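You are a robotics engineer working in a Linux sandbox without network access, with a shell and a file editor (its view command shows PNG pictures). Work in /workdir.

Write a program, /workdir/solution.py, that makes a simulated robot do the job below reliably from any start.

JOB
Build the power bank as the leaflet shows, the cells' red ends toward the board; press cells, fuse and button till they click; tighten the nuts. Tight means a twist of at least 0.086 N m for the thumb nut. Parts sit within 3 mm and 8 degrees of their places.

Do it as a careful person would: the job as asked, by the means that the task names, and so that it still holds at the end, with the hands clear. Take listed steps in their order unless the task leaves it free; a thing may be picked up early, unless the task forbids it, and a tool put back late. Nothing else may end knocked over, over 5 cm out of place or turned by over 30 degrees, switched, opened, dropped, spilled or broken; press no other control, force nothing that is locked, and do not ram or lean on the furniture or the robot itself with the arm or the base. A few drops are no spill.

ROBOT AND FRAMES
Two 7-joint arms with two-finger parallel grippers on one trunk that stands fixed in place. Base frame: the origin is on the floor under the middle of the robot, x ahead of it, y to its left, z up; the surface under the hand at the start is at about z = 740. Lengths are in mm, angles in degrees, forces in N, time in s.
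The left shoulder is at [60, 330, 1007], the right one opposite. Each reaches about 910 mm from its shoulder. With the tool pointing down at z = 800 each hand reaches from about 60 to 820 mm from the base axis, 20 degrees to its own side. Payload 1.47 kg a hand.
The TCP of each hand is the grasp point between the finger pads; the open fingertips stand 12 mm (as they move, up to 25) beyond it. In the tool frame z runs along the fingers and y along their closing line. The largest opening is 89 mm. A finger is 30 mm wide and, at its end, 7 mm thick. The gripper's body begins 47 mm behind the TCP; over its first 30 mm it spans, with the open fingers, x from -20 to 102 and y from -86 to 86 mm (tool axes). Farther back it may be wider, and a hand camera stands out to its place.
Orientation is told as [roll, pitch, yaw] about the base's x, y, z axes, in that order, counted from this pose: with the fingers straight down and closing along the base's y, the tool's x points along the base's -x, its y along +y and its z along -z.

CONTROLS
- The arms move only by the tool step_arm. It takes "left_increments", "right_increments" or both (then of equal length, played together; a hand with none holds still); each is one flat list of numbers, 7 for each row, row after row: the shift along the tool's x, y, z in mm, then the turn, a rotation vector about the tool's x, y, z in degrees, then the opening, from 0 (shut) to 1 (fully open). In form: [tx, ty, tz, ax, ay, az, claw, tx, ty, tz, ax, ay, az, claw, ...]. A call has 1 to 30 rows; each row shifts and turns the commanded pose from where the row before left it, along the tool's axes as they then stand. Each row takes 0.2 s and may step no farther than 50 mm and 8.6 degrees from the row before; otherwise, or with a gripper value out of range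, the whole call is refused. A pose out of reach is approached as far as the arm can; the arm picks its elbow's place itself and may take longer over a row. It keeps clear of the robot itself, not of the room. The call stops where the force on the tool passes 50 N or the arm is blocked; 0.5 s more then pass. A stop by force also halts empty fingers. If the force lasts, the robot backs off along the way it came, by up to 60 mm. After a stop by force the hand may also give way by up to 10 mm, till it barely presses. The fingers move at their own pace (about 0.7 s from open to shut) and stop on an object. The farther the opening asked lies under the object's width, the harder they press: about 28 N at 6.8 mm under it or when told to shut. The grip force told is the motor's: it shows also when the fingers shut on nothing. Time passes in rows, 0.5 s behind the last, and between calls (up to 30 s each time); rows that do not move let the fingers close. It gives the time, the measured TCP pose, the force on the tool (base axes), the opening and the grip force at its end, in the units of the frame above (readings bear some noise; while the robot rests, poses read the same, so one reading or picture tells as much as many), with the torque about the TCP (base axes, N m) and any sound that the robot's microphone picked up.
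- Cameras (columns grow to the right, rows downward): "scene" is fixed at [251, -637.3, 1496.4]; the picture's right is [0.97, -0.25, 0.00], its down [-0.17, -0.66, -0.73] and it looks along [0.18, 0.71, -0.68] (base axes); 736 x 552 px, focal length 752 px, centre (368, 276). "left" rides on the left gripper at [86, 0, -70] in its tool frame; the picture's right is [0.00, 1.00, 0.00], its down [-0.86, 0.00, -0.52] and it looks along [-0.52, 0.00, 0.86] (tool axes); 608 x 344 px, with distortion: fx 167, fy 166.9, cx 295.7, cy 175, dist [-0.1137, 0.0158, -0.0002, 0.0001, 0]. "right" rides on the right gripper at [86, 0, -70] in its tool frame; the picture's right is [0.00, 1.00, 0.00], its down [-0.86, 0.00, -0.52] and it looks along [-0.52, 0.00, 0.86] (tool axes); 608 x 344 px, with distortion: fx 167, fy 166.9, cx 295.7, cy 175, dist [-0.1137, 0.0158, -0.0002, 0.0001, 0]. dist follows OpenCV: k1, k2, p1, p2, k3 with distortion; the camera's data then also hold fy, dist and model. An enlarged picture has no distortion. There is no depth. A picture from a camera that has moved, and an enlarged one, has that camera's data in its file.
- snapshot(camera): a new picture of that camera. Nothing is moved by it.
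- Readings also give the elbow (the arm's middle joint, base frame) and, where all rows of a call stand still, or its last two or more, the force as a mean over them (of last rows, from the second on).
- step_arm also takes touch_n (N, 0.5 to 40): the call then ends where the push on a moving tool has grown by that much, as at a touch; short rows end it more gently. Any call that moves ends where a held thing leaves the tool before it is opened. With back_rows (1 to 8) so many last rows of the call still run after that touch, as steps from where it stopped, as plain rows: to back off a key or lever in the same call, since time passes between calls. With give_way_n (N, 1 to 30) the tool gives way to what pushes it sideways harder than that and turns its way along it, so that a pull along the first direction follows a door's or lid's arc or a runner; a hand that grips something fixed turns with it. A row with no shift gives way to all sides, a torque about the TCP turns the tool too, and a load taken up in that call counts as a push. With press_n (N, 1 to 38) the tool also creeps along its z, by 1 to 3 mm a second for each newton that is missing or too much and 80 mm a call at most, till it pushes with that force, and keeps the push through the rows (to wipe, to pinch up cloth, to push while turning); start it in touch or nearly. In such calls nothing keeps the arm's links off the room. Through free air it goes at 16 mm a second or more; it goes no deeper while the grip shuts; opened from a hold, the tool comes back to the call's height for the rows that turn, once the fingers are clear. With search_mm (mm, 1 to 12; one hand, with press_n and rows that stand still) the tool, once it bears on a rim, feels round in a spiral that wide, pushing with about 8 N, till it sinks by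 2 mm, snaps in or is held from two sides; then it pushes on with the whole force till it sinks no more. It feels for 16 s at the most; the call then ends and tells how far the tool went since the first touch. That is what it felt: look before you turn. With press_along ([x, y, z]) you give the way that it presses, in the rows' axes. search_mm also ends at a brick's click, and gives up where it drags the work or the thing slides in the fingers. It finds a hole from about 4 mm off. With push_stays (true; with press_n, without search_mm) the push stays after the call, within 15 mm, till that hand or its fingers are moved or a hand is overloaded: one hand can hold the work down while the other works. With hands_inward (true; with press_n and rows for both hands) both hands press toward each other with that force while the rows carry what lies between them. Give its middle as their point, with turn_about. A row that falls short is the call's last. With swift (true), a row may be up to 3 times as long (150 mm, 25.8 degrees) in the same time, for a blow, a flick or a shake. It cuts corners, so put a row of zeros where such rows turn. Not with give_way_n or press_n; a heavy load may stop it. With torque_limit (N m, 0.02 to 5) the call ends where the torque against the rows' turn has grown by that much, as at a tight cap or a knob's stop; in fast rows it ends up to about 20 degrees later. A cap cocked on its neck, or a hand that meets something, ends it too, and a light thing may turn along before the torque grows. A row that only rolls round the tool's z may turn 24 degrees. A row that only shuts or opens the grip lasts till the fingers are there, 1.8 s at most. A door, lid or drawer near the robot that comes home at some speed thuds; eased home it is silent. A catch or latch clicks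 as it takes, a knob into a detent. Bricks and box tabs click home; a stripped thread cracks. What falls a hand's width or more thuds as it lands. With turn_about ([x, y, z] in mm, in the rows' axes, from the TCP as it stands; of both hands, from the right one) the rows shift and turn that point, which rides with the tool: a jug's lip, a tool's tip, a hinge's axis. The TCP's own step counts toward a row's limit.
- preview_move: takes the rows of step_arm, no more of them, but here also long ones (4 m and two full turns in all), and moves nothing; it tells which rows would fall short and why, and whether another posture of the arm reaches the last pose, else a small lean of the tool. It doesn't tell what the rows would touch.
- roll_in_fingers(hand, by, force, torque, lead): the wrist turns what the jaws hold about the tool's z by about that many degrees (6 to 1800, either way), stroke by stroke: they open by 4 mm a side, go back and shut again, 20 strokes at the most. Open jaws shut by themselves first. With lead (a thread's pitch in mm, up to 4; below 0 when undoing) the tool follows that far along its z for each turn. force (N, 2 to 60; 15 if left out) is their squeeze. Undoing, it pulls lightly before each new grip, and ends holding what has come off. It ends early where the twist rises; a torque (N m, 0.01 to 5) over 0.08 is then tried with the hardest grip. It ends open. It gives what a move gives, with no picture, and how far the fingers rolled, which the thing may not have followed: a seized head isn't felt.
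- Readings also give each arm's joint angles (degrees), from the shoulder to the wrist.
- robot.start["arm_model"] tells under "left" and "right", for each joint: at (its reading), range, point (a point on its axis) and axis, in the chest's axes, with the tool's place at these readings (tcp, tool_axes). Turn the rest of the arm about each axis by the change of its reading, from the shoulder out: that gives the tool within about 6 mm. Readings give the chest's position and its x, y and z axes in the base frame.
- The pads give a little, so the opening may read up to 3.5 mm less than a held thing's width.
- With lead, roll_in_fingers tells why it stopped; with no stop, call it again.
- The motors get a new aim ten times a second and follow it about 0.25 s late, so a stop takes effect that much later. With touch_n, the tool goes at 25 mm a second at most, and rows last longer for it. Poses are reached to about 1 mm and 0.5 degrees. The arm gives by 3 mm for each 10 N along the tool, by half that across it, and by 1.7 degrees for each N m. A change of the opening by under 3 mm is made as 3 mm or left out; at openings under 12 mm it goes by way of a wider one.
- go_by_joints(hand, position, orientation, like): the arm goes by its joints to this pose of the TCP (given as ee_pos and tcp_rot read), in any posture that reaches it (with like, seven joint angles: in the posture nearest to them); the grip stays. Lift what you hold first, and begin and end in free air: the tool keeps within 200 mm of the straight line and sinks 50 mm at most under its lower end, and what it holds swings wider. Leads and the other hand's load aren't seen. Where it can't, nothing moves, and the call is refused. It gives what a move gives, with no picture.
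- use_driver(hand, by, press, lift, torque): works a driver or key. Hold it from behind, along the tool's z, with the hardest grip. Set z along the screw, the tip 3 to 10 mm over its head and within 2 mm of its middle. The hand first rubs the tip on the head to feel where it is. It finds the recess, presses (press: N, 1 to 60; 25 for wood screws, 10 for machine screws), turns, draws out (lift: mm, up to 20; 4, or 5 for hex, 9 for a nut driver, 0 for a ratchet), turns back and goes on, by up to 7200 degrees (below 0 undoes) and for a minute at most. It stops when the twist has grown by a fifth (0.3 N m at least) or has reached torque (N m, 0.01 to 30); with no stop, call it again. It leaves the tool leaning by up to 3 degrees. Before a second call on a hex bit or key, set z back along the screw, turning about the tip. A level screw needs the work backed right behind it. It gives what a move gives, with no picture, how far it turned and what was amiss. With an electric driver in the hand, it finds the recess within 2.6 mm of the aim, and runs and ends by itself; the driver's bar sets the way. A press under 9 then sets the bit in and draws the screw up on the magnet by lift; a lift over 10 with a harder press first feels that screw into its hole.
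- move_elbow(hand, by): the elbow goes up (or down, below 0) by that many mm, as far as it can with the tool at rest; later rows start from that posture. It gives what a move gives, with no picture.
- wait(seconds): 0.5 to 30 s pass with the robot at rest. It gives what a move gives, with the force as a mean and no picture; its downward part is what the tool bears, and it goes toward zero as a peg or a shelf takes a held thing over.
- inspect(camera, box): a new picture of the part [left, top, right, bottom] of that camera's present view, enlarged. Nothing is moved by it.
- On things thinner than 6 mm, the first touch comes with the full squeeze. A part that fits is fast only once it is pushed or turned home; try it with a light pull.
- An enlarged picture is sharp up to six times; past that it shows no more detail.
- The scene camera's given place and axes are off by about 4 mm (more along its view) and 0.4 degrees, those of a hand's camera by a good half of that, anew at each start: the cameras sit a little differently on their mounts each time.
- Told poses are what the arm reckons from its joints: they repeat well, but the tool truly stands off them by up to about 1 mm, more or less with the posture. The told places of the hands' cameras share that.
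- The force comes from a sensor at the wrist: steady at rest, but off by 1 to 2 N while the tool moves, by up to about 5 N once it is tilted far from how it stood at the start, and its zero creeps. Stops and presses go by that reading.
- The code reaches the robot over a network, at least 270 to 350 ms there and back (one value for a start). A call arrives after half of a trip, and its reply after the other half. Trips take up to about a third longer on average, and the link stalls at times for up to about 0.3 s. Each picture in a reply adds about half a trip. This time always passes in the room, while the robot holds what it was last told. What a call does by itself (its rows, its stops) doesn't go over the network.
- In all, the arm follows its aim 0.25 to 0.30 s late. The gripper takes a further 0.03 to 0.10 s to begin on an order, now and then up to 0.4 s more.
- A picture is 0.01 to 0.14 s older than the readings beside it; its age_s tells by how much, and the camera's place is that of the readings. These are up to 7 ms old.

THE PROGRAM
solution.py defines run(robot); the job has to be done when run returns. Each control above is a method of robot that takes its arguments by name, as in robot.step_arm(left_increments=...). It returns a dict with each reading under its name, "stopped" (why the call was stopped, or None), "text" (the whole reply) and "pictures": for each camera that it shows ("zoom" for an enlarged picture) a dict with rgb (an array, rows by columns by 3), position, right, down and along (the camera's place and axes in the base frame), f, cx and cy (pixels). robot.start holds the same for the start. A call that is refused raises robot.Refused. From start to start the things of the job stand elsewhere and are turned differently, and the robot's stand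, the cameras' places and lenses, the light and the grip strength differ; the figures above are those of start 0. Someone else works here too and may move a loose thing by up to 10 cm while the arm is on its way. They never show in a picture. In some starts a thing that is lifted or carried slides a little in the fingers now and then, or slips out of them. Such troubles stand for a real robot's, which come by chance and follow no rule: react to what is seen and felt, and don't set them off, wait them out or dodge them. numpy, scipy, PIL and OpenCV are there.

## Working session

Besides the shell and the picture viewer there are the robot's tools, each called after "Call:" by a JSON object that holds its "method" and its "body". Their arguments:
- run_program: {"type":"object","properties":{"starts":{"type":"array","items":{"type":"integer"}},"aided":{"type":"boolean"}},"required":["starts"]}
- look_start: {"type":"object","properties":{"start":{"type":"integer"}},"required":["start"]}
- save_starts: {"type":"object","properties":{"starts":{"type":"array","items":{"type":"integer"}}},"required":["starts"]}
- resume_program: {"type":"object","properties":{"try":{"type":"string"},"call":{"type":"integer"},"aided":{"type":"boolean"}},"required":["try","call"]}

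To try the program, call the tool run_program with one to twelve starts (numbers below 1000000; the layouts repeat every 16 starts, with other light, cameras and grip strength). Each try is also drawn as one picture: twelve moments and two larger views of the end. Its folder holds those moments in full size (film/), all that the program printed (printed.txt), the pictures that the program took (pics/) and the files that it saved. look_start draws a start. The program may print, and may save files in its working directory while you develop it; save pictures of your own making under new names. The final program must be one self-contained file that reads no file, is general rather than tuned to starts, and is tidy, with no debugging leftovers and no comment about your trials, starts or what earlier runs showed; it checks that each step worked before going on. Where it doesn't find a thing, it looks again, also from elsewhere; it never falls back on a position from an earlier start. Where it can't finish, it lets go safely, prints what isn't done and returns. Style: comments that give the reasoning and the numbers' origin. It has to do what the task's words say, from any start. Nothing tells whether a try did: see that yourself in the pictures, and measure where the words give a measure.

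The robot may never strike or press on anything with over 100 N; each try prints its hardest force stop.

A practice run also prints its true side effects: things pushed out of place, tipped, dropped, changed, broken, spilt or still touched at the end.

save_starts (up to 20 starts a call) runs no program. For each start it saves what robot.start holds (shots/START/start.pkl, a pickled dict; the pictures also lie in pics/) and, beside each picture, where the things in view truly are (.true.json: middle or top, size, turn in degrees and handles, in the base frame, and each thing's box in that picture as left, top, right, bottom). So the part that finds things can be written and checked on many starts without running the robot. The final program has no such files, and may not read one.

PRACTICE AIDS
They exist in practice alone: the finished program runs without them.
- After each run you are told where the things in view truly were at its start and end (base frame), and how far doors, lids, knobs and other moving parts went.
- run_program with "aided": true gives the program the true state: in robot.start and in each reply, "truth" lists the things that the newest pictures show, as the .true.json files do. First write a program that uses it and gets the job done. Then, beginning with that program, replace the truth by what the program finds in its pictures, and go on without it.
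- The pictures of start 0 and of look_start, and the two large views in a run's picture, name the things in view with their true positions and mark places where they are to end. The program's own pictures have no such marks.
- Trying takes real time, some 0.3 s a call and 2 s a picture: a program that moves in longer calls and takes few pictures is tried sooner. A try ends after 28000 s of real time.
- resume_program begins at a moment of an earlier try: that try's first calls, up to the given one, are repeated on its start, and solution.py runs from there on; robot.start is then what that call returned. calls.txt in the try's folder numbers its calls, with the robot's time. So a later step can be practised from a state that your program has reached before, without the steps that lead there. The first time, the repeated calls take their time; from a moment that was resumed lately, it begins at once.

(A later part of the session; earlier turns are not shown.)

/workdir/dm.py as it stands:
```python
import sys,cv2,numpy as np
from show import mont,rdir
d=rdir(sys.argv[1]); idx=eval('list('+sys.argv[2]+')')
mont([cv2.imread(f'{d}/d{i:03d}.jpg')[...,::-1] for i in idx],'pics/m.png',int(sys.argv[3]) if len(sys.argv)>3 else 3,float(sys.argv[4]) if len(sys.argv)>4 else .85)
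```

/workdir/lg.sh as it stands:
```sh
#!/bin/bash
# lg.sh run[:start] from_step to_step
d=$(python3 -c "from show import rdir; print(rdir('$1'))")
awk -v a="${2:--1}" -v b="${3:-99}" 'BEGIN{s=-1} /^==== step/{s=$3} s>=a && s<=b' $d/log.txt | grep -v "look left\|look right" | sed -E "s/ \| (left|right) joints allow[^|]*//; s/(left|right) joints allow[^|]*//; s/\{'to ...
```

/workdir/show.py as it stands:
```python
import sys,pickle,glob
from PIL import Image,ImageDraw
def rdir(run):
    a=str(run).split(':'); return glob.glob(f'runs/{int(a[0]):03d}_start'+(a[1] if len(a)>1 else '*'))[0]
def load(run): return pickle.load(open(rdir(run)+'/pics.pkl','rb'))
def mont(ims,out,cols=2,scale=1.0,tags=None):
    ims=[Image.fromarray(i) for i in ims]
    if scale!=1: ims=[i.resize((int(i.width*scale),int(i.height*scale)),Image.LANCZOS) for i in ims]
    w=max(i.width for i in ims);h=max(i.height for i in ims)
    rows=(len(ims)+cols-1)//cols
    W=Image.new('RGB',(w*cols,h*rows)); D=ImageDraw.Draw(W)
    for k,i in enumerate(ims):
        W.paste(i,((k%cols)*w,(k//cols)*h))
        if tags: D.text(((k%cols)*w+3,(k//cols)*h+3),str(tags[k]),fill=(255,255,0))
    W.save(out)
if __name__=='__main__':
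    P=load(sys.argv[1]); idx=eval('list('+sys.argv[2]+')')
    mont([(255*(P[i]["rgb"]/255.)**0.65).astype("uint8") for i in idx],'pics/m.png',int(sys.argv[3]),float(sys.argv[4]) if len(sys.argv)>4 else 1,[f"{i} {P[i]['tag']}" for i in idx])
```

View /workdir/pics/m.png

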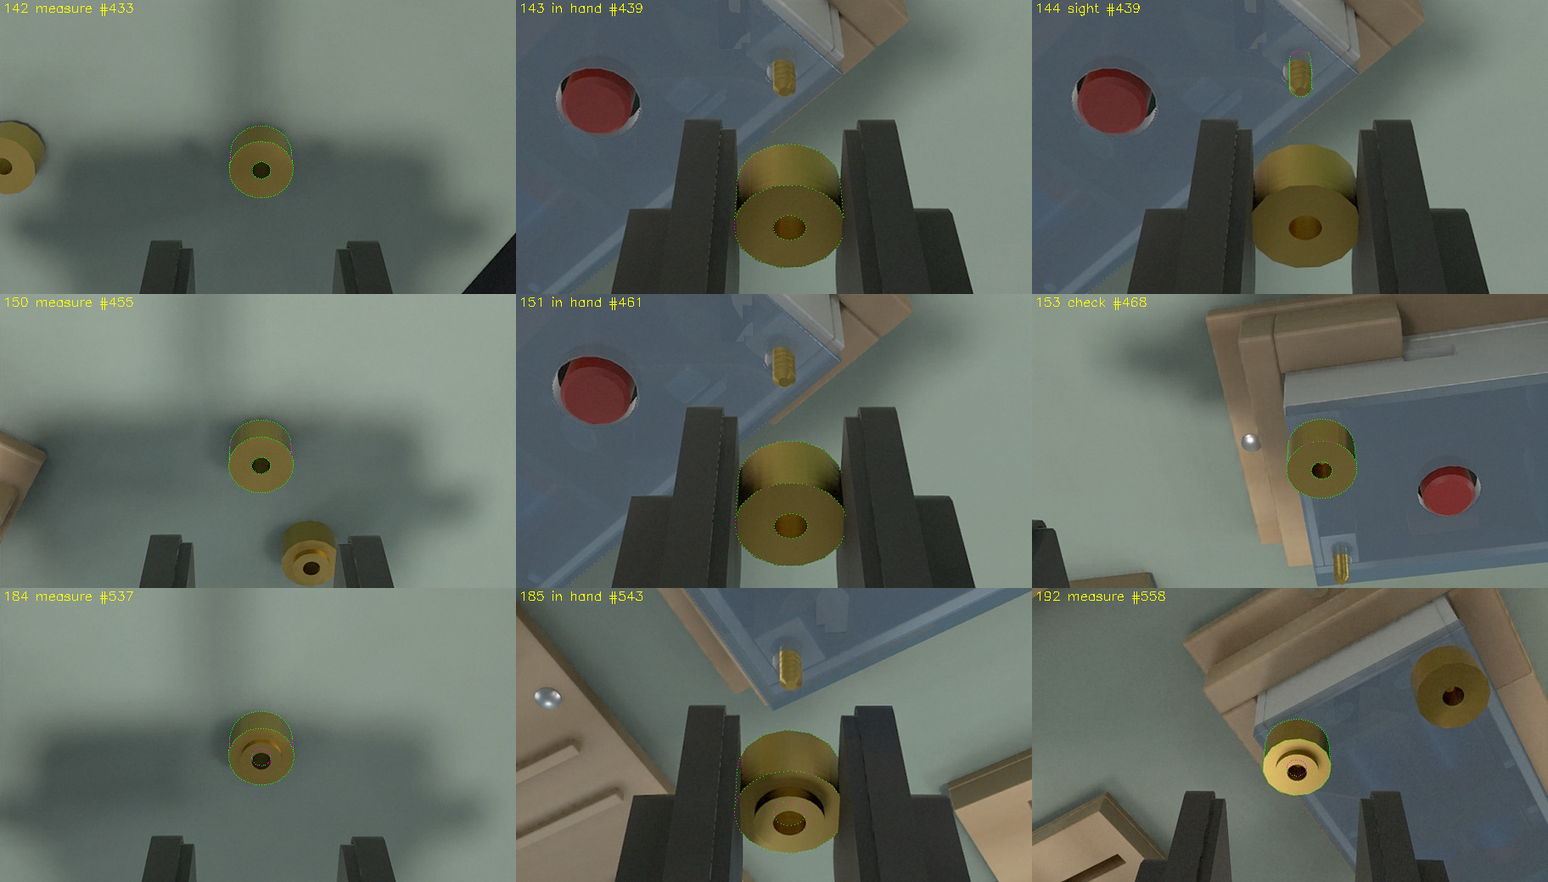

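```bash
cd /workdir && W=260 ./lg.sh 29:34 3 6 | grep -B14 -A26 "did not click" | sed -E "s/'press_along': \[[^]]*\]//" | grep -v "last word\|@ spot"; echo ....; W=260 ./lg.sh 29:34 8 9 | grep -v "last word" | sed -E "s/the commanded pose is now the measured one//"| head -90
```

```text
  @ sight [507.67   6.05 740.01   0.    -0.01  -0.32] 0.73 [0.03 0.08 0.1 ] [d026]
#106 t233.6 r 1  [496.2 -4.0 826.1] [0.2 0.4 89.9] F [0.5 0.2 -0.4] w 18.4 J3 -6 J7 125 
#107 t237.2 r 14 T3 [496.8 -4.1 802.6] [-0.3 0.5 89.4] F [0.7 0.3 0.2] w 18.4 J3 -6 J7 125 
  @ lowered -0.15 [  0.11  -0.37 -20.59] 
#108 t238.5 r 1  [496.7 -4.2 802.8] [-0.3 0.5 89.4] F [0.7 0.1 0.3] w 24.0 J3 -6 J7 125 
#109 t239.8 r 2  [496.7 -4.1 827.7] [-0.4 0.5 89.4] F [0.6 0.1 -0.3] w 24.0 J3 -6 J7 126 
#110 t241.0 r 1  [496.5 -4.1 827.5] [-0.3 0.5 89.4] F [0.7 0.2 -0.1] w 0.0 J3 -6 J7 126 
#111 t242.2 r 1  [496.7 -4.0 825.2] [0.2 0.3 89.4] F [0.7 0.3 -0.1] w 0.0 J3 -6 J7 125 
#112 t245.9 r 14 T3 [496.4 -4.1 793.9] [0.0 -0.1 89.9] F [0.7 0.4 0.2] w 0.0 J3 -6 J7 124 | stopped in row 14 (right hand): TOUCH
#113 t247.2 r 2 {'press_n': 14 } [496.7 -4.0 793.7] [0.2 -0.2 90.0] F [-6.3 -5.3 16.3] w 0.0 J3 -6 J7 124 
#114 t248.4 r 2 {'press_n': 22 } [497.0 -4.2 793.8] [0.3 -0.2 90.0] F [-8.6 -7.2 22.1] w 0.0 J3 -6 J7 124 
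#115 t249.7 r 2 {'press_n': 30 } [497.1 -4.2 793.7] [0.5 -0.3 90.0] F [-12.1 -9.8 29.6] w 0.0 J3 -6 J7 123 
#116 t251.0 r 2 {'press_n': 36 } [497.2 -4.1 793.6] [0.6 -0.3 90.1] F [-14.6 -11.7 35.3] w 0.0 J3 -6 J7 123 
#117 t252.3 r 2 {'press_n': 2 } [497.1 -4.1 793.9] [0.2 -0.1 90.0] F [-1.4 -1.2 4.1] w 0.0 J3 -6 J7 124 
  @ SETBACK it did not click 
#118 t253.7 r 2  [496.5 -4.6 822.1] [0.0 -0.1 89.9] F [0.5 0.2 -0.3] w 0.0 J3 -6 J7 124 
#119 t258.1 r 17  [420.8 -47.7 853.7] [0.0 0.0 -150.4] F [0.7 0.3 -0.1] w 88.8 J3 9 J7 10 
#121 t260.3 r 4  [496.5 -4.3 854.6] [0.0 -0.1 -149.9] F [0.7 0.2 0.0] w 88.8 J3 9 J7 9 
#123 t267.1 r 12  [399.5 -199.7 1039.6] [0.1 0.2 -90.1] F [0.8 0.4 0.0] w 88.8 J3 0 J7 -69 
#124 t271.4 l 17  [399.5 199.9 1040.7] [0.3 0.2 89.8] F [-0.6 0.4 -0.8] w 88.8 J3 -1 J7 -69 
#133 t281.7 l 17  [299.4 499.5 1000.5] [0.3 0.1 -145.0] F [0.0 0.0 -0.4] w 88.8 J3 -11 J7 6 
#134 t285.0 r 12  [424.8 -49.1 853.7] [0.2 -0.2 -150.1] F [0.7 0.2 -0.1] w 88.8 J3 16 J7 10 
#136 t287.2 r 4  [494.5 -108.6 854.9] [0.1 -0.1 -150.1] F [0.6 0.2 0.0] w 88.8 J3 11 J7 -0 
  @ found in seat 3 
#138 t291.7 r 9  [497.9 -5.3 824.6] [0.0 0.3 -90.2] F [0.7 0.4 0.3] w 24.8 J3 21 J7 -45 
#139 t292.8 r 1  [497.5 -5.6 828.1] [0.0 0.3 -90.2] F [0.6 0.1 -0.1] w 24.8 J3 21 J7 -45 
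#140 t294.2 r 1  [497.5 -5.7 828.1] [0.0 0.3 -90.2] F [0.7 0.2 -0.2] w 0.0 J3 21 J7 -45 
#141 t295.3 r 1  [498.2 -4.5 826.3] [-0.1 -0.2 -90.3] F [0.6 0.3 -0.1] w 0.0 J3 21 J7 -45 
#142 t299.0 r 14 T3 [498.2 -5.4 792.7] [-0.1 -0.2 -90.2] F [0.2 -0.2 2.2] w 0.0 J3 20 J7 -44 
#143 t300.2 r 2 {'press_n': 14 } [498.8 -5.2 792.3] [0.1 -0.1 -90.2] F [-3.2 -2.5 12.5] w 0.0 J3 20 J7 -44 | heard: snap
#144 t301.5 r 2 {'press_n': 2 } [498.4 -4.9 793.2] [0.0 0.0 -90.2] F [0.1 1.1 3.0] w 0.0 J3 20 J7 -44 
==== step 4 cell call 144 t301.5 cpu 51
#145 t302.9 r 2  [498.0 -5.8 822.5] [0.0 -0.1 -90.3] F [0.5 0.1 0.0] w 0.0 J3 21 J7 -45 
....
==== step 8 cell clamp call 248 t481.5 cpu 67
#249 t485.5 l 11  [345.6 -107.8 855.0] [0.2 0.0 105.2] F [-0.2 -0.1 -1.1] w 88.8 J3 24 J7 -11 
#251 t487.7 l 4  [271.9 -158.8 855.2] [0.2 0.0 105.3] F [-0.1 0.1 -1.1] w 88.8 J3 26 J7 0 
  @ spot cell clamp [ 367.25 -189.51  743.48   -0.     -0.   -102.24] 0.69 [d066]
  @ spot cell clamp [ 367.25 -189.51  743.48   -0.     -0.   -102.24] 0.69 [d067]
  @ plan left seat 0.18 23.0 [ 367.25 -189.51  766.49] 77.76 
#253 t491.8 l 5  [367.6 -189.3 824.5] [-0.2 -0.1 77.6] F [0.2 0.2 -0.9] w 23.6 J3 26 J7 -31 
  @ measure [ 366.81 -190.24  743.95    0.01    0.01 -102.26] 0.55 [d068]
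  @ plan left seat 0.18 23.0 [ 366.76 -190.29  766.94] 77.74 
#255 t494.3 l 1  [367.0 -190.4 820.5] [-0.2 -0.1 77.7] F [-0.1 0.2 -1.0] w 23.6 J3 26 J7 -31 
#256 t498.0 l 14 T3 [366.3 -190.5 766.3] [0.3 -0.1 77.7] F [-0.2 0.2 -1.1] w 23.6 J3 24 J7 -30 
#257 t499.4 l 1  [366.7 -190.6 767.4] [0.2 -0.1 77.7] F [-0.1 0.1 -0.5] w 14.0 J3 24 J7 -30 
#258 t501.1 l 4  [366.3 -189.9 826.7] [0.3 -0.1 77.7] F [0.3 0.1 -1.0] w 14.0 J3 27 J7 -31 
#259 t504.4 l 14  [496.3 45.1 826.9] [0.2 -0.2 172.3] F [0.0 0.0 -0.8] w 0.0 J3 7 J7 28 | stopped in row 13 (left hand): the held thing left the tool; 
  @ SETBACK it slipped out of the fingers 
#260 t506.1 l 4  [421.7 88.0 855.3] [0.2 -0.1 150.0] F [-0.1 0.1 -1.0] w 88.8 J3 11 J7 4 
#262 t508.2 l 4  [405.1 -1.3 855.1] [0.1 -0.2 150.1] F [0.2 0.3 -1.3] w 88.8 J3 15 J7 16 
  @ spot cell clamp [516.86  58.48 743.4    0.     0.   156.  ] 0.0 [d069]
  @ spot cell clamp [516.86  58.48 743.4    0.     0.   156.  ] 0.0 [d070]
  @ spot cell clamp [531.47   9.94 766.23   0.    -0.    90.31] 0.34 [d071]
  @ spot cell clamp [531.47   9.94 766.23   0.    -0.    90.31] 0.34 [d072]
  @ spot cell clamp [507.42   4.07 743.4    0.     0.     0.  ] 0.0 [d073]
  @ spot cell clamp [507.42   4.07 743.4    0.     0.     0.  ] 0.0 [d074]
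  @ spot cell clamp [522.3   38.2  789.8   -0.02  -0.01 -89.57] 0.26 [d075]
  @ spot cell clamp [522.3   38.2  789.8   -0.02  -0.01 -89.57] 0.26 [d076]
#264 t515.0 l 13  [589.7 200.0 1040.2] [-0.2 0.0 89.8] F [-0.3 0.0 -0.9] w 88.8 J3 5 J7 -76 
#265 t519.3 r 17  [589.6 -200.5 1040.5] [0.1 0.1 -90.1] F [0.7 0.5 0.2] w 88.8 J3 -109 J7 -58 
#274 t528.9 l 17  [299.0 499.9 999.6] [0.0 -0.2 -144.9] F [0.1 -0.2 -1.0] w 88.8 J3 -10 J7 6 
#275 t532.4 r 13  [459.5 -330.8 980.1] [0.1 0.2 -180.0] F [0.8 0.6 0.1] w 88.8 J3 -121 J7 -23 
#276 t535.8 r go_by_joints {'position': [459.75 -330.4 980.05] 'orientation': [0 0 180] 'like': [0 0 0 115 0 65 0]} [460.0 -330.3 980.3] [0.0 -0.1 -179.8] F [0.7 0.6 0.0] w 88.8 J3 -1 J7 -0 
#277 t539.1 r 12  [416.1 -10.4 854.8] [0.2 -0.1 -135.4] F [0.5 0.4 0.0] w 88.8 J3 20 J7 2 
#279 t541.4 r 4  [376.4 70.4 854.9] [0.0 0.3 -135.0] F [0.8 1.0 -0.1] w 88.8 J3 23 J7 13 
  @ spot cell clamp [506.6  56.5 743.9   0.    0.  162. ] 0.0 [d077]
  @ spot cell clamp [506.6  56.5 743.9   0.    0.  162. ] 0.0 [d078]
  @ spot cell clamp [510.45  69.9  743.9    0.     0.   159.  ] 0.0 [d079]
  @ spot cell clamp [510.45  69.9  743.9    0.     0.   159.  ] 0.0 [d080]
  @ spot cell clamp [525.   45.  743.9   0.    0.  144. ] 0.0 [d081]
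  @ spot cell clamp [525.   45.  743.9   0.    0.  144. ] 0.0 [d082]
  @ spot cell clamp [514.  107.  743.9   0.    0.    0. ] 0.0 [d083]
  @ spot cell clamp [514.  107.  743.9   0.    0.    0. ] 0.0 [d084]
#281 t545.9 r 6  [561.9 14.4 854.8] [-0.1 0.1 -135.1] F [0.8 0.5 0.2] w 88.8 J3 17 J7 -4 
#283 t548.2 r 4  [522.9 97.1 855.5] [0.0 0.0 -134.9] F [0.8 0.5 0.4] w 88.8 J3 17 J7 5 
  @ spot cell clamp [622.25  78.39 752.19  -1.15   0.43  -0.17] 0.49 [d085]
  @ spot cell clamp [622.25  78.39 752.19  -1.15   0.43  -0.17] 0.49 [d086]
  @ spot cell clamp [612.49  78.42 752.26  -1.44   0.09  -0.16] 0.35 [d087]
  @ spot cell clamp [612.49  78.42 752.26  -1.44   0.09  -0.16] 0.35 [d088]
  @ spot cell clamp [634.93  78.4  752.19  -0.    -0.    -0.02] 0.29 [d089]
  @ spot cell clamp [634.93  78.4  752.19  -0.    -0.    -0.02] 0.29 [d090]
#285 t554.2 r 4  [462.8 34.6 855.2] [0.0 -0.1 -120.0] F [0.9 0.4 0.0] w 88.8 J3 22 J7 -10 
#287 t556.3 r 4  [404.4 103.8 854.8] [0.0 -0.2 -120.0] F [0.6 0.4 0.0] w 88.8 J3 24 J7 -0 
  @ spot cell clamp [513.37 108.96 758.5    0.    -0.     0.93] 0.35 [d091]
  @ spot cell clamp [513.37 108.96 758.5    0.    -0.     0.93] 0.35 [d092]
  @ spot cell clamp [507.  106.  743.9   0.    0.    6. ] 0.0 [d093]
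  @ spot cell clamp [507.  106.  743.9   0.    0.    6. ] 0.0 [d094]
  @ spot cell clamp [502.98 109.33 763.02  -0.     0.     8.04] 0.36 [d095]
  @ spot cell clamp [502.98 109.33 763.02  -0.     0.     8.04] 0.36 [d096]
  @ plan right shift 13.77 58.0 [500.89 124.19 783.82] -81.96 [d097]
#289 t561.5 r 6  [500.8 124.6 824.2] [-0.2 0.0 -82.2] F [0.4 0.6 -0.1] w 57.6 J3 26 J7 -40 
  @ measure [503.15 109.31 762.7    0.    -0.01   6.37] 0.31 [d098]
  @ plan right shift 14.16 58.0 [502.   124.42 783.49] -84.41 [d099]
#291 t563.8 r 1  [501.7 124.5 820.5] [0.3 0.1 -84.4] F [0.4 0.7 0.3] w 57.6 J3 26 J7 -38 
#292 t566.0 r 11 T3 [501.9 124.5 798.7] [0.3 0.2 -84.5] F [0.3 0.5 0.8] w 57.6 J3 25 J7 -38 | stopped in row 7 (right hand): TOUCH
  @ SETBACK the fingers met something on the way down 
#293 t567.2 r 2  [502.2 124.0 824.6] [0.3 0.2 -84.5] F [0.8 0.5 0.1] w 57.6 J3 26 J7 -38 
#294 t569.4 r 6  [460.5 34.9 855.2] [0.1 0.0 -119.8] F [0.6 0.6 0.1] w 88.8 J3 22 J7 -10 
#296 t571.8 r 4  [401.8 103.7 855.2] [0.0 -0.2 -119.9] F [0.7 0.5 0.1] w 88.8 J3 24 J7 0 
  @ spot cell clamp [505.27 108.79 763.34  -0.    -0.     0.18] 0.39 [d100]
  @ spot cell clamp [505.27 108.79 763.34  -0.    -0.     0.18] 0.39 [d101]
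  @ spot cell clamp [ 515.46  109.06  762.6    -0.      0.   -177.33] 0.38 [d102]
  @ spot cell clamp [ 515.46  109.06  762.6    -0.      0.   -177.33] 0.38 [d103]
  @ spot cell clamp [495.64  84.72 743.9    0.     0.    96.  ] 0.0 [d104]
  @ spot cell clamp [495.64  84.72 743.9    0.     0.    96.  ] 0.0 [d105]
  @ spot cell clamp [506.34  55.47 743.9    0.     0.   153.2 ] 0.0 [d106]
  @ spot cell clamp [506.34  55.47 743.9    0.     0.   153.2 ] 0.0 [d107]
#298 t579.9 r 14  [501.0 -200.3 1040.4] [-0.1 0.0 -90.2] F [0.5 0.6 0.0] w 88.8 J3 12 J7 -74 
#299 t584.2 l 17  [498.8 198.8 1039.3] [0.1 -0.1 89.7] F [-0.3 0.2 -0.3] w 88.8 J3 1 J7 -74 
#308 t594.7 r 17  [300.4 -500.2 1000.2] [0.2 -0.2 145.0] F [0.5 0.4 0.0] w 88.8 J3 -2 J7 1 
#309 t597.8 l 11  [426.9 152.4 855.0] [0.0 0.1 150.0] F [0.1 0.3 -0.5] w 88.8 J3 10 J7 -4 
#311 t600.1 l 4  [502.3 109.2 855.2] [0.0 0.0 149.9] F [-0.2 -0.2 -0.8] w 88.8 J3 10 J7 -1 
  @ spot cell clamp [502.  111.  743.4   0.    0.    0. ] 0.0 [d108]
  @ spot cell clamp [502.  111.  743.4   0.    0.    0. ] 0.0 [d109]
  @ spot cell clamp [499.82 111.98 760.57   7.47  17.99   0.24] 0.49 [d110]
  @ spot cell clamp [499.82 111.98 760.57   7.47  17.99   0.24] 0.49 [d111]
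  @ plan left shift 15.22 54.6 [507.15 123.93 784.17] 89.07 [d112]
#313 t606.5 l 12  [520.1 118.2 824.9] [18.3 -7.3 89.2] F [-0.2 -0.2 -0.2] w 54.8 J3 16 J7 -60 
  @ measure [499.95 111.91 760.38   0.     0.     0.13] 0.25 [d113]
  @ SETBACK it is no longer where it was 
#315 t610.9 l 12  [425.1 155.4 854.5] [-0.2 0.2 150.0] F [0.0 0.1 -0.7] w 88.8 J3 14 J7 -5 
#317 t613.1 l 4  [499.7 111.5 854.8] [-0.2 0.1 149.9] F [-0.1 0.1 -0.8] w 88.8 J3 15 J7 -0 
  @ spot cell clamp [501.82 109.98 743.4    0.     0.     0.  ] 0.0 [d114]
```

```bash
cd /workdir && W=260 ./lg.sh 29:34 7 7 | grep -v "last word" | sed -E "s/the commanded pose is now the measured one//"| grep -B3 -A8 SETBACK | cut -c1-170; W=260 ./lg.sh 29:36 3 6 | grep -v "last word" | sed -E "s/the commanded pose is now the measured one//"| grep -B3 -A6 SETBACK | cut -c1-170; python3 dm.py 29:34 '[69,70,77,78,97,98,108,109,113]' 3 .85
```

```text
#228 t449.2 l 14 T3 [537.5 -150.4 768.6] [0.0 0.2 156.0] F [0.0 -0.1 -0.6] w 22.4 J3 10 J7 26 
#229 t450.5 l 1  [537.4 -150.2 768.3] [0.0 0.2 156.0] F [0.0 0.1 -0.9] w 14.0 J3 10 J7 26 
#230 t452.1 l 3  [536.8 -150.0 827.2] [0.1 0.2 156.0] F [-0.2 0.0 -1.1] w 0.0 J3 11 J7 26 | stopped in row 3 (left hand): the held thing left the tool; 
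  @ SETBACK it slipped out of the fingers 
#231 t454.2 l 6  [492.9 -75.2 855.1] [0.0 0.2 119.8] F [0.3 0.0 -0.8] w 88.8 J3 19 J7 -10 
#233 t456.4 l 4  [434.5 -144.0 855.0] [0.1 0.0 120.0] F [0.3 -0.1 -0.9] w 88.8 J3 20 J7 -0 
  @ spot cell clamp [ 518.61 -182.15  744.22    0.03    0.02  -47.57] 0.56 [d059]
  @ spot cell clamp [ 518.61 -182.15  744.22    0.03    0.02  -47.57] 0.56 [d060]
  @ plan left seat 0.66 23.0 [ 515.24 -178.47  767.23] 132.43 
#235 t460.1 l 4  [514.8 -178.3 823.6] [0.0 -0.4 132.4] F [0.3 0.3 -0.8] w 22.4 J3 15 J7 6 
  @ measure [ 518.42 -182.4   744.21   -0.02   -0.06  -47.57] 0.45 [d061]
  @ plan left seat 0.74 23.0 [ 514.99 -178.76  767.19] 132.46 
#100 t221.8 r 1  [250.6 92.9 771.7] [0.1 0.4 178.4] F [-0.2 -0.1 -0.3] w 18.5 J3 -41 J7 48 
#101 t223.2 r 3  [250.7 92.8 831.8] [0.0 0.4 178.4] F [-0.2 -0.4 0.0] w 14.5 J3 -50 J7 55 
#102 t224.3 r 13  [251.9 90.4 831.2] [0.0 0.4 179.9] F [-0.5 -0.5 -0.1] w 0.0 J3 -50 J7 53 | stopped in row 1 (right hand): the held thing left the tool; 
  @ SETBACK it slipped out of the fingers 
#103 t227.0 r 9  [208.6 16.1 854.9] [0.1 -0.1 -119.8] F [-0.3 -0.5 -0.2] w 88.8 J3 -50 J7 16 
#105 t229.2 r 4  [252.6 90.1 855.2] [-0.1 -0.1 -120.2] F [0.0 -0.5 -0.1] w 88.8 J3 -50 J7 -4 
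  @ spot cell [250.8   94.78 749.34  -0.16   0.   178.6 ] 0.54 [d025]
  @ spot cell [250.8   94.78 749.34  -0.16   0.   178.6 ] 0.54 [d026]
  @ plan right seat 0.19 27.3 [250.76  94.78 771.79] 178.6 
#107 t233.9 r 9  [250.9 95.1 824.6] [0.0 0.0 178.6] F [-0.2 -0.1 -0.4] w 27.7 J3 -57 J7 48 
--
#166 t351.6 r 13 T3 [602.5 12.2 771.8] [-0.2 0.4 88.9] F [-0.4 0.0 -0.4] w 27.1 J3 -11 J7 118 
#167 t352.9 r 1  [602.6 12.4 772.1] [-0.2 0.4 89.4] F [-0.4 0.0 -0.3] w 18.5 J3 -11 J7 118 
#168 t354.3 r 3  [602.2 12.2 831.9] [-0.2 0.4 89.4] F [-0.1 -0.5 -0.9] w 0.0 J3 -11 J7 118 | stopped in row 3 (right hand): the held thing left the tool; 
  @ SETBACK it slipped out of the fingers 
#169 t358.7 r 17  [528.2 -42.9 855.1] [0.1 -0.2 -149.9] F [-0.4 -0.1 -0.2] w 88.8 J3 10 J7 5 
#171 t360.9 r 4  [601.8 0.2 855.0] [0.1 -0.2 -150.0] F [-0.1 0.0 -0.8] w 88.8 J3 9 J7 5 
  @ spot cell [612.97   0.34 749.13  -0.03   0.03  89.38] 0.62 [d046]
  @ spot cell [612.97   0.34 749.13  -0.03   0.03  89.38] 0.62 [d047]
  @ plan right seat 0.61 27.3 [612.97   0.36 771.57] 89.38 
#173 t367.1 r 17  [612.9 0.1 824.3] [-0.1 -0.2 89.4] F [-0.2 -0.4 -0.6] w 27.7 J3 -13 J7 116 
--
#177 t374.1 r 1  [612.6 0.6 771.2] [-0.2 0.2 89.4] F [-0.3 0.1 -0.6] w 18.2 J3 -13 J7 115 
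#178 t375.7 r 3  [613.0 0.4 832.0] [-0.2 0.2 89.4] F [0.0 -0.2 -0.1] w 18.2 J3 -14 J7 116 
#179 t380.6 r 24  [446.0 -48.3 831.1] [0.0 0.0 -114.9] F [0.3 -0.2 -0.3] w 0.0 J3 14 J7 -26 | stopped in row 20 (right hand): the held thing left the tool; 
  @ SETBACK it slipped out of the fingers 
#180 t382.7 r 6  [371.5 -90.9 854.7] [-0.1 0.2 -149.8] F [-0.1 0.0 -0.2] w 88.8 J3 14 J7 6 
#182 t384.8 r 4  [446.7 -48.2 854.4] [0.0 -0.2 -150.1] F [-0.4 -0.3 -0.2] w 88.8 J3 13 J7 9 
  @ spot cell [486.4  -54.31 749.88   0.04   0.03 -91.59] 0.48 [d049]
  @ spot cell [486.4  -54.31 749.88   0.04   0.03 -91.59] 0.48 [d050]
  @ plan right shift 12.43 73.8 [486.4  -54.33 766.88] 178.41 [d051]
#184 t389.0 r 5  [486.4 -55.0 824.2] [0.1 -0.2 178.2] F [-0.2 0.1 0.0] w 73.6 J3 8 J7 37 
--
  @ plan right shift 12.63 73.8 [486.45 -54.58 766.8 ] 178.26 [d053]
#186 t391.4 r 1  [486.5 -54.9 821.2] [0.0 0.3 178.3] F [-0.2 -0.2 -0.1] w 73.6 J3 8 J7 38 
#187 t394.4 r 14 T3 [486.7 -54.6 776.5] [0.0 0.3 178.3] F [-0.6 -0.4 0.8] w 73.6 J3 7 J7 38 | stopped in row 11 (right hand): TOUCH
  @ SETBACK the fingers met something on the way down 
#188 t395.7 r 2  [486.1 -55.1 824.3] [-0.1 0.0 178.3] F [-0.5 -0.2 -0.2] w 73.6 J3 8 J7 37 
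#189 t397.6 r 5  [412.4 -97.6 854.7] [-0.2 0.1 -149.9] F [-0.3 -0.4 -0.1] w 88.8 J3 12 J7 3 
#191 t399.8 r 4  [486.5 -54.0 854.3] [-0.2 0.0 -150.0] F [-0.5 -0.1 -0.2] w 88.8 J3 12 J7 6 
  @ spot cell [486.08 -54.71 749.63  -0.03  -0.03 -91.52] 0.59 [d054]
  @ spot cell [486.08 -54.71 749.63  -0.03  -0.03 -91.52] 0.59 [d055]
  @ plan right shift 13.13 73.8 [476.08 -54.43 766.63] 178.48 [d056]
```

View /workdir/pics/m.png

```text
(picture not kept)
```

```bash
cd /workdir && cat sol/03_vision.py
```

```text
# ---------------------------------------------------------------- pictures

def sample(image, uv):
    """The image's values at these pixel positions (columns, rows); zero outside of it."""
    flat = np.ascontiguousarray(uv, np.float32).reshape(-1, 2)
    count = len(flat)
    grid = np.vstack([flat, np.zeros((-count % 1024 or 1024, 2), np.float32)]).reshape(-1, 1024, 2)
    values = cv2.remap(image, grid, None, cv2.INTER_LINEAR)
    return values.reshape(-1, *image.shape[2:])[:count].reshape(*uv.shape[:-1], *image.shape[2:])


def ramp(value, start, end):
    return np.clip((value - start) / (end - start), 0, 1)


def log_colours(rgb):
    """ln(red / green), ln(blue / green) and ln(green): shadow changes only the last."""
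    logs = np.log(cv2.GaussianBlur(rgb.astype(np.float32), (0, 0), 0.8) + 3)
    return logs[..., 0] - logs[..., 1], logs[..., 2] - logs[..., 1], logs[..., 1]


def table_colour(views):
    """The commonest greenish colour; all others are counted from it, which undoes a camera's cast."""
    colours = np.vstack([np.dstack(log_colours(view.rgb)).reshape(-1, 3) for view in views])
    greenish = colours[(colours[:, 0] < -0.03) & (colours[:, 1] < -0.03)]
    if len(greenish) < 0.02 * len(colours):
        raise Stuck("the table is not in view")
    middle = np.median(greenish, 0)
    return np.median(colours[np.hypot(*(colours - middle)[:, :2].T) < 0.06], 0)


def camera_pose(picture):
    u, _, vt = np.linalg.svd(np.array([picture[k] for k in ("right", "down", "along")], float).T)
    return pose(picture["position"], u @ vt)


class View:
    """An enlarged picture with its camera's corrected place, and the tool's pose beside it."""

    def __init__(self, picture, eye, tool, opening):
        self.rgb = picture["rgb"].astype(np.float32)
        self.f, self.centre = picture["f"], np.array([picture["cx"], picture["cy"]]) - 0.5
        self.told, self.eye, self.tool = camera_pose(picture), eye, tool
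        self.size = np.array(self.rgb.shape[1::-1])
        self.hiders = [(fingers(opening), tool)]
        self._tints = {}

    @property
    def camera(self):
        return self.told @ self.eye.correction

    def project(self, points):
        q = carry(inverse(self.camera), points)
        return self.centre + self.f * q[..., :2] / np.maximum(q[..., 2:], 1)

    def inside(self, uv, margin=1):
        return ((uv >= margin) & (uv <= self.size - 1 - margin)).all(-1)

    def ray(self, uv):
        return self.camera[:3, :3] @ np.append((np.asarray(uv) - self.centre) / self.f, 1)

    def pixels_per_mm(self, point):
        return self.f / carry(inverse(self.camera), point)[2]

    def slide(self, point, z):
        """The point at height z that lies on the same line of sight."""
        origin = self.camera[:3, 3]
        return origin + (point - origin) * (z - origin[2]) / (point[2] - origin[2])

    def hidden(self, points):
        mask = np.zeros(len(points), bool)
        for model, T in self.hiders:
            back = inverse(T)
            mask |= model.hides(carry(back, points), carry(back, self.camera[:3, 3]))
        return mask

    def behind(self, things):
        """The same view, for fitting something that these (model, pose) pairs may hide."""
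        view = copy(self)
        view.hiders = self.hiders + list(things)
        return view

    def tint(self, name):
        """How surely each pixel shows this material, from 0 to 1."""
        if not self._tints:
            u, v, light = (a - b for a, b in zip(log_colours(self.rgb), self.eye.table_colour))
            # Glare moves each colour along a line toward grey, so the classes are wedges that
            # open away from grey, which lies at (0.14, 0.10) counted from the table's green.
            table = ramp(np.hypot(u, v), 0.105, 0.07)
            grey = ramp(np.hypot(u - 0.14, v - 0.11), 0.115, 0.08)
            tints = {
                "table": table,
                "wood": ramp(np.hypot(u - 0.33, (v + 0.2) * 0.8), 0.17, 0.12),
                "grey": grey,
                "black": grey * ramp(light, -0.15, -0.45),
                "green": ramp(u, -0.08, -0.14) * ramp(v, 0.03, -0.02),
                "blue": ramp(v, 0.33, 0.40) * ramp(u, 0.0, -0.15),
                "clear": ramp(v, 0.14, 0.19) * ramp(v, 0.42, 0.35) * ramp(u, 0.06, 0.0),
                "red": ramp(u, 0.4, 0.6) * ramp(v + 0.25 * (u - 0.6), -0.1, -0.02),
                "orange": ramp(u, 0.45, 0.53) * ramp(v + 0.9 * (u - 0.58), -0.06, -0.14),
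                "brass": ramp(u, 0.56, 0.48) * ramp(v + 0.6 * u, -0.08, -0.17) * ramp(u, -0.05, 0.05),
            }
            self._tints.update({k: m.astype(np.float32) for k, m in tints.items()})
        return self._tints[name]


def silhouette(model, T, view):
    mask = np.zeros(view.rgb.shape[:2], np.uint8)
    for solid in model.solids:
        corners = view.project(carry(T, np.vstack([solid.corners(solid.bottom), solid.corners(solid.top)])))
        cv2.fillConvexPoly(mask, cv2.convexHull(np.clip(np.round(corners), -5000, 5000).astype(np.int32)), 1)
    return mask > 0


class Plan:
    """Views laid flat on a level plane: rows run along x, columns along y."""

    def __init__(self, views, low, high, z, step, tint=""):
        self.low, self.step, self.z, self.views = np.array(low[:2], float), step, z, views
        xs, ys = (np.arange(a, b, step) for a, b in zip(low[:2], high[:2]))
        points = np.stack(np.broadcast_arrays(xs[:, None], ys[None, :], z), -1)
        self.pixels = [v.project(points) for v in views]
        self.seen = [v.inside(uv) & ~self.covered(v, uv, tint) for v, uv in zip(views, self.pixels)]
        # Each place is taken from the view that looks at it most nearly from above.
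        distances = [np.where(seen, np.linalg.norm(points[..., :2] - v.camera[:2, 3], axis=-1), np.inf)
                     for v, seen in zip(views, self.seen)]
        self.source, self.known = np.argmin(distances, 0), np.any(self.seen, 0)
        self._layers = {}

    @staticmethod
    def covered(view, uv, tint):
        """Where the view shows its own fingers, or a known thing of the colour that is looked for."""
        known = view.hiders[:1] + [(model, T) for model, T in view.hiders if tint in model.colours]
        return sample(np.any([silhouette(model, T, view) for model, T in known], 0).astype(np.uint8), uv) > 0

    def each(self, name):
        return np.array([sample(v.tint(name), uv) * seen for v, uv, seen in zip(self.views, self.pixels, self.seen)])

    def layer(self, name):
        if name not in self._layers:
            self._layers[name] = np.take_along_axis(self.each(name), self.source[None], 0)[0]
        return self._layers[name]

    def place(self, row, column):
        return np.array([*(self.low + self.step * np.array([row, column])), self.z])

    def read(self, image, points):
        return sample(image, ((points[..., :2] - self.low) / self.step)[..., ::-1])

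    def stencil(self, patch, yaw, reach):
        """Weights that average over a Patch turned by yaw."""
        offsets = np.arange(-reach, reach + 1) * self.step
        x, y = np.meshgrid(offsets, offsets, indexing="ij")
        c, s = np.cos(np.radians(yaw)), np.sin(np.radians(yaw))
        along, across = c * x + s * y, c * y - s * x
        outside = np.maximum(np.abs(along) - patch.length / 2, np.abs(across) - patch.width / 2)
        if patch.round:
            outside = np.hypot(along, across) - patch.length / 2
        weights = ramp(outside, self.step / 2, -self.step / 2)
        if patch.border:
            weights = ramp(outside, patch.border + 3, patch.border + 2) * ramp(outside, patch.border - 1, patch.border)
        return (weights / weights.sum()).astype(np.float32)

    def match(self, pattern, least, apart):
        """Places where the pattern (a list of Patches) scores at least so much: (score, point, yaw), best first."""
        size = max(np.hypot(p.length / 2, p.width / 2) + p.border + 4 for p in pattern)
        yaws = [0] if all(p.round for p in pattern) else np.arange(0, 180, 15 if size < 20 else 6 if size < 60 else 3)
        best, best_yaw = np.zeros(self.source.shape, np.float32), np.zeros(self.source.shape)
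        for yaw in yaws:
            score = sum(p.weight * cv2.filter2D(self.layer(p.tint), -1, self.stencil(p, yaw, int(size / self.step)),
                                                borderType=cv2.BORDER_CONSTANT) for p in pattern)
            best_yaw[score > best] = yaw
            best = np.maximum(best, score)
        found = []
        while best.max() >= least and len(found) < 12:
            row, column = np.unravel_index(best.argmax(), best.shape)
            found.append((float(best[row, column]), self.place(row, column), best_yaw[row, column]))
            cv2.circle(best, (int(column), int(row)), int(apart / self.step), 0, -1)
        return found


@dataclass
class Patch:
    """A rectangle or disc of one material in a pattern; with a border, the band that far outside of it."""
    tint: str
    weight: float
    length: float
    width: float
    border: float = 0.0
    round: bool = False


def blot(tint, ground, length, width, round):
    """A pattern that is of this material within and of any other around, best of the ground's."""
    return [Patch(name, sign * weight, length, width, border=border, round=round)
            for name, weight in ((tint, 1), (ground, -0.3)) for sign, border in ((1, 0), (-1, 3))]


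# ---------------------------------------------------------------- fitting models to pictures

class Outline:
    """The edge points of a model that one view shows, with the edges' normals in the picture."""

    def __init__(self, model, T, view):
        eye = carry(inverse(T), view.camera[:3, 3])
        sight = unit(eye - model.points)
        facing_a, facing_b = (model.face_a * sight).sum(1), (model.face_b * sight).sum(1)
        rim = (facing_a > 0) != (facing_b > 0)
        # An edge behind a face that is seen edge-on all but merges with the edge in front of it.
        crease = (facing_a > 0.12) & (facing_b > 0.12) & ~model.smooth & (model.radii == 0)
        sideways = np.cross(model.tangents, sight)
        world = carry(T, model.points)
        index = np.flatnonzero((rim | crease) & (np.linalg.norm(sideways, axis=1) > 0.3)
                               & view.inside(view.project(world), 4))
        self.index = index = index[~model.hides(model.points[index], eye) & ~view.hidden(world[index])]
        corner, sideways = (model.face_a + model.face_b)[index], unit(sideways[index])
        outward = sideways * np.where((sideways * corner).sum(1, keepdims=True) < 0, -1, 1)
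        # A rounded edge shows its outline where the line of sight grazes it.
        self.view, self.points = view, model.points[index] + model.radii[index, None] * (outward - corner)
        self.uv = view.project(carry(T, self.points))
        self.along = unit(view.project(carry(T, self.points + 0.1 * model.tangents[index])) - self.uv)
        normal, away = self.along[:, ::-1] * [1, -1], view.project(carry(T, self.points + 0.1 * outward)) - self.uv
        self.normal = normal * np.where((normal * away).sum(1, keepdims=True) < 0, -1, 1)
        self.tints = np.where(rim[index], model.tints[index], -1)
        self.sides = np.where(rim[index], np.hstack([outward, -outward]).argmax(1), -1)  # which way the outline faces
        self.scale = view.pixels_per_mm(world[index].mean(0) if len(index) else T[:3, 3])

    def scores(self, poses, width):
        """How much contrast, and how much of the model's own colour, the edges have at each pose."""
        few = np.random.default_rng(0).permutation(len(self.points))[:300]
        normal, tints = self.normal[few], self.tints[few]
        uv = self.view.project(self.points[few] @ poses[:, :3, :3].transpose(0, 2, 1) + poses[:, None, :3, 3])
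        reach = max(1.0, width * self.scale)
        inner, outer = uv - reach * normal, uv + reach * normal
        soft = cv2.GaussianBlur(self.view.rgb, (0, 0), reach / 2)
        a, b = sample(soft, inner), sample(soft, outer)
        contrast = np.linalg.norm(a - b, axis=-1) / (np.linalg.norm(a + b, axis=-1) / 2 + 25)
        total = (contrast / (contrast + 0.12) * self.view.inside(uv, reach + 1)).sum(1)
        for tint in set(tints) - {-1}:
            layer, own = cv2.GaussianBlur(self.view.tint(TINTS[tint]), (0, 0), reach / 2), tints == tint
            total += (sample(layer, inner[:, own]) - sample(layer, outer[:, own])).sum(1)
        return total / len(few)

    def gaps(self, window):
        """For each point, how far along its normal the picture's edge lies (pixels), and how clear that edge is."""
        reach = max(1.5, window * self.scale)
        steps = np.arange(-np.ceil(reach) - 2, np.ceil(reach) + 2.1, 0.5)
        line = self.uv[:, None] + steps[:, None] * self.normal[:, None]
        profile = sum(sample(self.view.rgb, line + side * self.along[:, None]) for side in (-1.5, -0.5, 0.5, 1.5)) / 4
        slope = np.linalg.norm(profile[:, 4:] - profile[:, :-4], axis=-1)
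        slope /= np.linalg.norm(profile, axis=-1).mean(1, keepdims=True) + 25
        steps, left, middle, right = steps[3:-3], slope[:, :-2], slope[:, 1:-1], slope[:, 2:]
        clear = middle ** 2 / (middle ** 2 + 0.05 ** 2) * ((middle >= left) & (middle > right))
        rows, best = np.arange(len(slope)), (clear * np.exp(-0.5 * (steps / reach) ** 2)).argmax(1)
        left, middle, right = left[rows, best], middle[rows, best], right[rows, best]
        between = np.clip(0.25 * (left - right) / np.minimum(left - 2 * middle + right, -1e-9), -0.25, 0.25)
        return steps[best] + between, clear[rows, best]

    def weighed_gaps(self, window):
        """Gaps with weights that leave out far ones (Tukey's), per square pixel."""
        gap, clear = self.gaps(window)
        fade = np.maximum(0, 1 - (gap / max(1.2, window * self.scale)) ** 2) ** 2
        # An edge is found to about 0.3 pixels, but neighbouring points err alike: hence a whole pixel.
        return gap, clear * fade

    def across(self, T):
        return (self.view.project(carry(T, self.points)) * self.normal).sum(1)


@dataclass
class Fit:
    pose: np.ndarray
    match: float        # the share of the visible edges that lie on edges of the picture, in the worst view
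    spread: np.ndarray  # the uncertainty that is left in each of the six coordinates


def search(model, guesses, views, width):
    """The best of these poses, which must all show about the same edges as the first; and its score."""
    guesses = np.array(guesses)
    outlines = [o for o in (Outline(model, guesses[0], v) for v in views) if len(o.points) >= 8]
    if not outlines:
        return guesses[0], 0.0
    scores = np.mean([o.scores(guesses, width) for o in outlines], 0)
    return guesses[scores.argmax()], scores.max()


def around(T, reach, steps, axes=np.eye(3)):
    """Poses on a grid round T, T itself first: reach and steps are given for each of the six coordinates."""
    ranges = [np.arange(-int(r / s), int(r / s) + 1) * s if r else [0.0] for r, s in zip(reach, steps)]
    grid = np.stack(np.meshgrid(*ranges), -1).reshape(-1, 6)
    grid = grid[np.argsort(np.abs(grid).sum(1))]
    poses = np.tile(T, (len(grid), 1, 1))
    poses[:, :3, 3] += grid[:, :3] @ axes.T
    poses[:, :3, :3] = Rotation.from_rotvec(grid[:, 3:] @ axes.T, degrees=True).as_matrix() @ T[:3, :3]
    return poses


def refine(model, start, views, doubt, expected=None, axes=np.eye(3), windows=(1.2, 1.0, 0.7, 0.5, 0.4, 0.4)):
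    """Gauss-Newton fit of the edges, held to the expected pose within doubt (three shifts, three turns)."""
    T, expected = start, start if expected is None else expected
    prior = np.diag(1 / np.square(np.array(doubt, float)))
    for window in windows:
        off = np.concatenate([axes.T @ (T[:3, 3] - expected[:3, 3]),
                              axes.T @ rotation_vector(T[:3, :3] @ expected[:3, :3].T)])
        normal, target, matches = prior.copy(), -prior @ off, []
        for view in views:
            outline = Outline(model, T, view)
            if len(outline.points) < 8:
                continue
            gap, weight = outline.weighed_gaps(window)
            base = outline.across(T)
            slopes = np.column_stack([(outline.across(nudged(T, 0.01 * e, axes)) - base) / 0.01 for e in np.eye(6)])
            normal += slopes.T @ (slopes * weight[:, None])
            target += slopes.T @ (gap * weight)
            matches.append(weight.mean())
        T = nudged(T, np.linalg.solve(normal, target), axes)
    return Fit(T, min(matches, default=0.0), np.sqrt(np.diag(np.linalg.inv(normal))))


def calibrate(eye, views, case):
    """Correct a camera's place on its mount from views of the case at several yaws; gives the case's pose."""
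    # The task tells how far a mount is off. The case lies level, and its height was felt.
    prior = np.diag(1 / np.square([3, 3, 3, 0.4, 0.4, 0.4, 5, 5, 0.05, 0.05, 0.05, 3]))
    start, off = case, np.zeros(12)

    def set_to(values):
        eye.correction = pose(values[:3], turn(*values[3:6]))
        return nudged(start, values[6:])

    # Each view is first fitted alone, since the views disagree by twice the camera's error.
    alone = [find_case(case, view, 7).pose for view in views]
    marks = [Outline(CASE, T, view) for T, view in zip(alone, views)]
    for window in (None, None, 0.8, 0.5, 0.4, 0.4):
        normal, target = prior.copy(), -prior @ off
        for view, mark in zip(views, marks):
            T = set_to(off)
            outline = Outline(CASE, T, view) if window else mark
            base = outline.across(T)
            gap, weight = outline.weighed_gaps(window) if window else ((mark.uv * mark.normal).sum(1) - base, 1.0)
            slopes = np.column_stack([(outline.across(set_to(off + 0.01 * e)) - base) / 0.01 for e in np.eye(12)])
            weight = weight * np.full(len(gap), 0.05)  # the told poses, not the edges, set the accuracy here
            normal += slopes.T @ (slopes * weight[:, None])
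            target += slopes.T @ (gap * weight)
        off += np.linalg.solve(normal, target)
    return set_to(off)


def find_case(expected, view, reach=2.5):
    """The case's pose in this view, within reach of where it is expected."""
    axes, T = expected[:3, :3], expected
    if reach > 3:
        T, _ = search(CASE, around(T, (reach, reach, 3, 0, 0, 2), (1.5, 1.5, 3, 1, 1, 1), axes), [view], 1.2)
    T, _ = search(CASE, around(T, (2.5, 2.5, 1, 0, 0, 0.5), (0.6, 0.6, 1, 1, 1, 0.5), axes), [view], 0.6)
    return refine(CASE, T, [view], (3, 3, 1, 0.03, 0.03, 2), expected, axes, (1.0, 0.7, 0.5, 0.4))
```

```bash
cd /workdir && for s in 32 33 34 36 37 38 39 42; do d=runs/029_start$s; echo $s $(stat -c %y $d/solution.py | cut -c12-19) $(stat -c %y $d/d001.jpg | cut -c12-19) $(stat -c %y $d/log.txt | cut -c12-19) $(stat -c %y $d/film.png | cut -c12-19) $(ls $d/pics/*.png | wc -l); done; head -5 runs/029_start32/calls.txt | cut -c1-200; nproc; du -sh runs; df -h /workdir | tail -1; cat show.py
```

```text
32 18:11:10 18:14:15 19:31:58 00:00:00 166
33 18:10:29 18:13:41 18:28:51 00:00:00 119
34 18:11:08 18:14:22 18:26:18 00:00:00 109
36 18:10:29 18:13:17 18:57:40 00:00:00 166
37 18:11:06 18:14:10 18:39:39 00:00:00 149
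38 18:10:29 18:13:34 18:27:25 00:00:00 114
39 18:10:29 18:13:51 18:32:59 00:00:00 171
42 18:11:07 18:14:20 18:19:02 00:00:00 52
1 3.4 s step_arm
2 6.9 s step_arm
3 7.3 s inspect
4 7.8 s inspect
5 8.4 s inspect
2
1.5G	runs
/dev/vda        252G  2.9G   79G   4% /
import sys,pickle,glob
from PIL import Image,ImageDraw
def rdir(run):
    a=str(run).split(':'); return glob.glob(f'runs/{int(a[0]):03d}_start'+(a[1] if len(a)>1 else '*'))[0]
def load(run): return pickle.load(open(rdir(run)+'/pics.pkl','rb'))
def mont(ims,out,cols=2,scale=1.0,tags=None):
    ims=[Image.fromarray(i) for i in ims]
    if scale!=1: ims=[i.resize((int(i.width*scale),int(i.height*scale)),Image.LANCZOS) for i in ims]
    w=max(i.width for i in ims);h=max(i.height for i in ims)
    rows=(len(ims)+cols-1)//cols
    W=Image.new('RGB',(w*cols,h*rows)); D=ImageDraw.Draw(W)
    for k,i in enumerate(ims):
        W.paste(i,((k%cols)*w,(k//cols)*h))
        if tags: D.text(((k%cols)*w+3,(k//cols)*h+3),str(tags[k]),fill=(255,255,0))
    W.save(out)
if __name__=='__main__':
    P=load(sys.argv[1]); idx=eval('list('+sys.argv[2]+')')
    mont([(255*(P[i]["rgb"]/255.)**0.65).astype("uint8") for i in idx],'pics/m.png',int(sys.argv[3]),float(sys.argv[4]) if len(sys.argv)>4 else 1,[f"{i} {P[i]['tag']}" for i in idx])
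```

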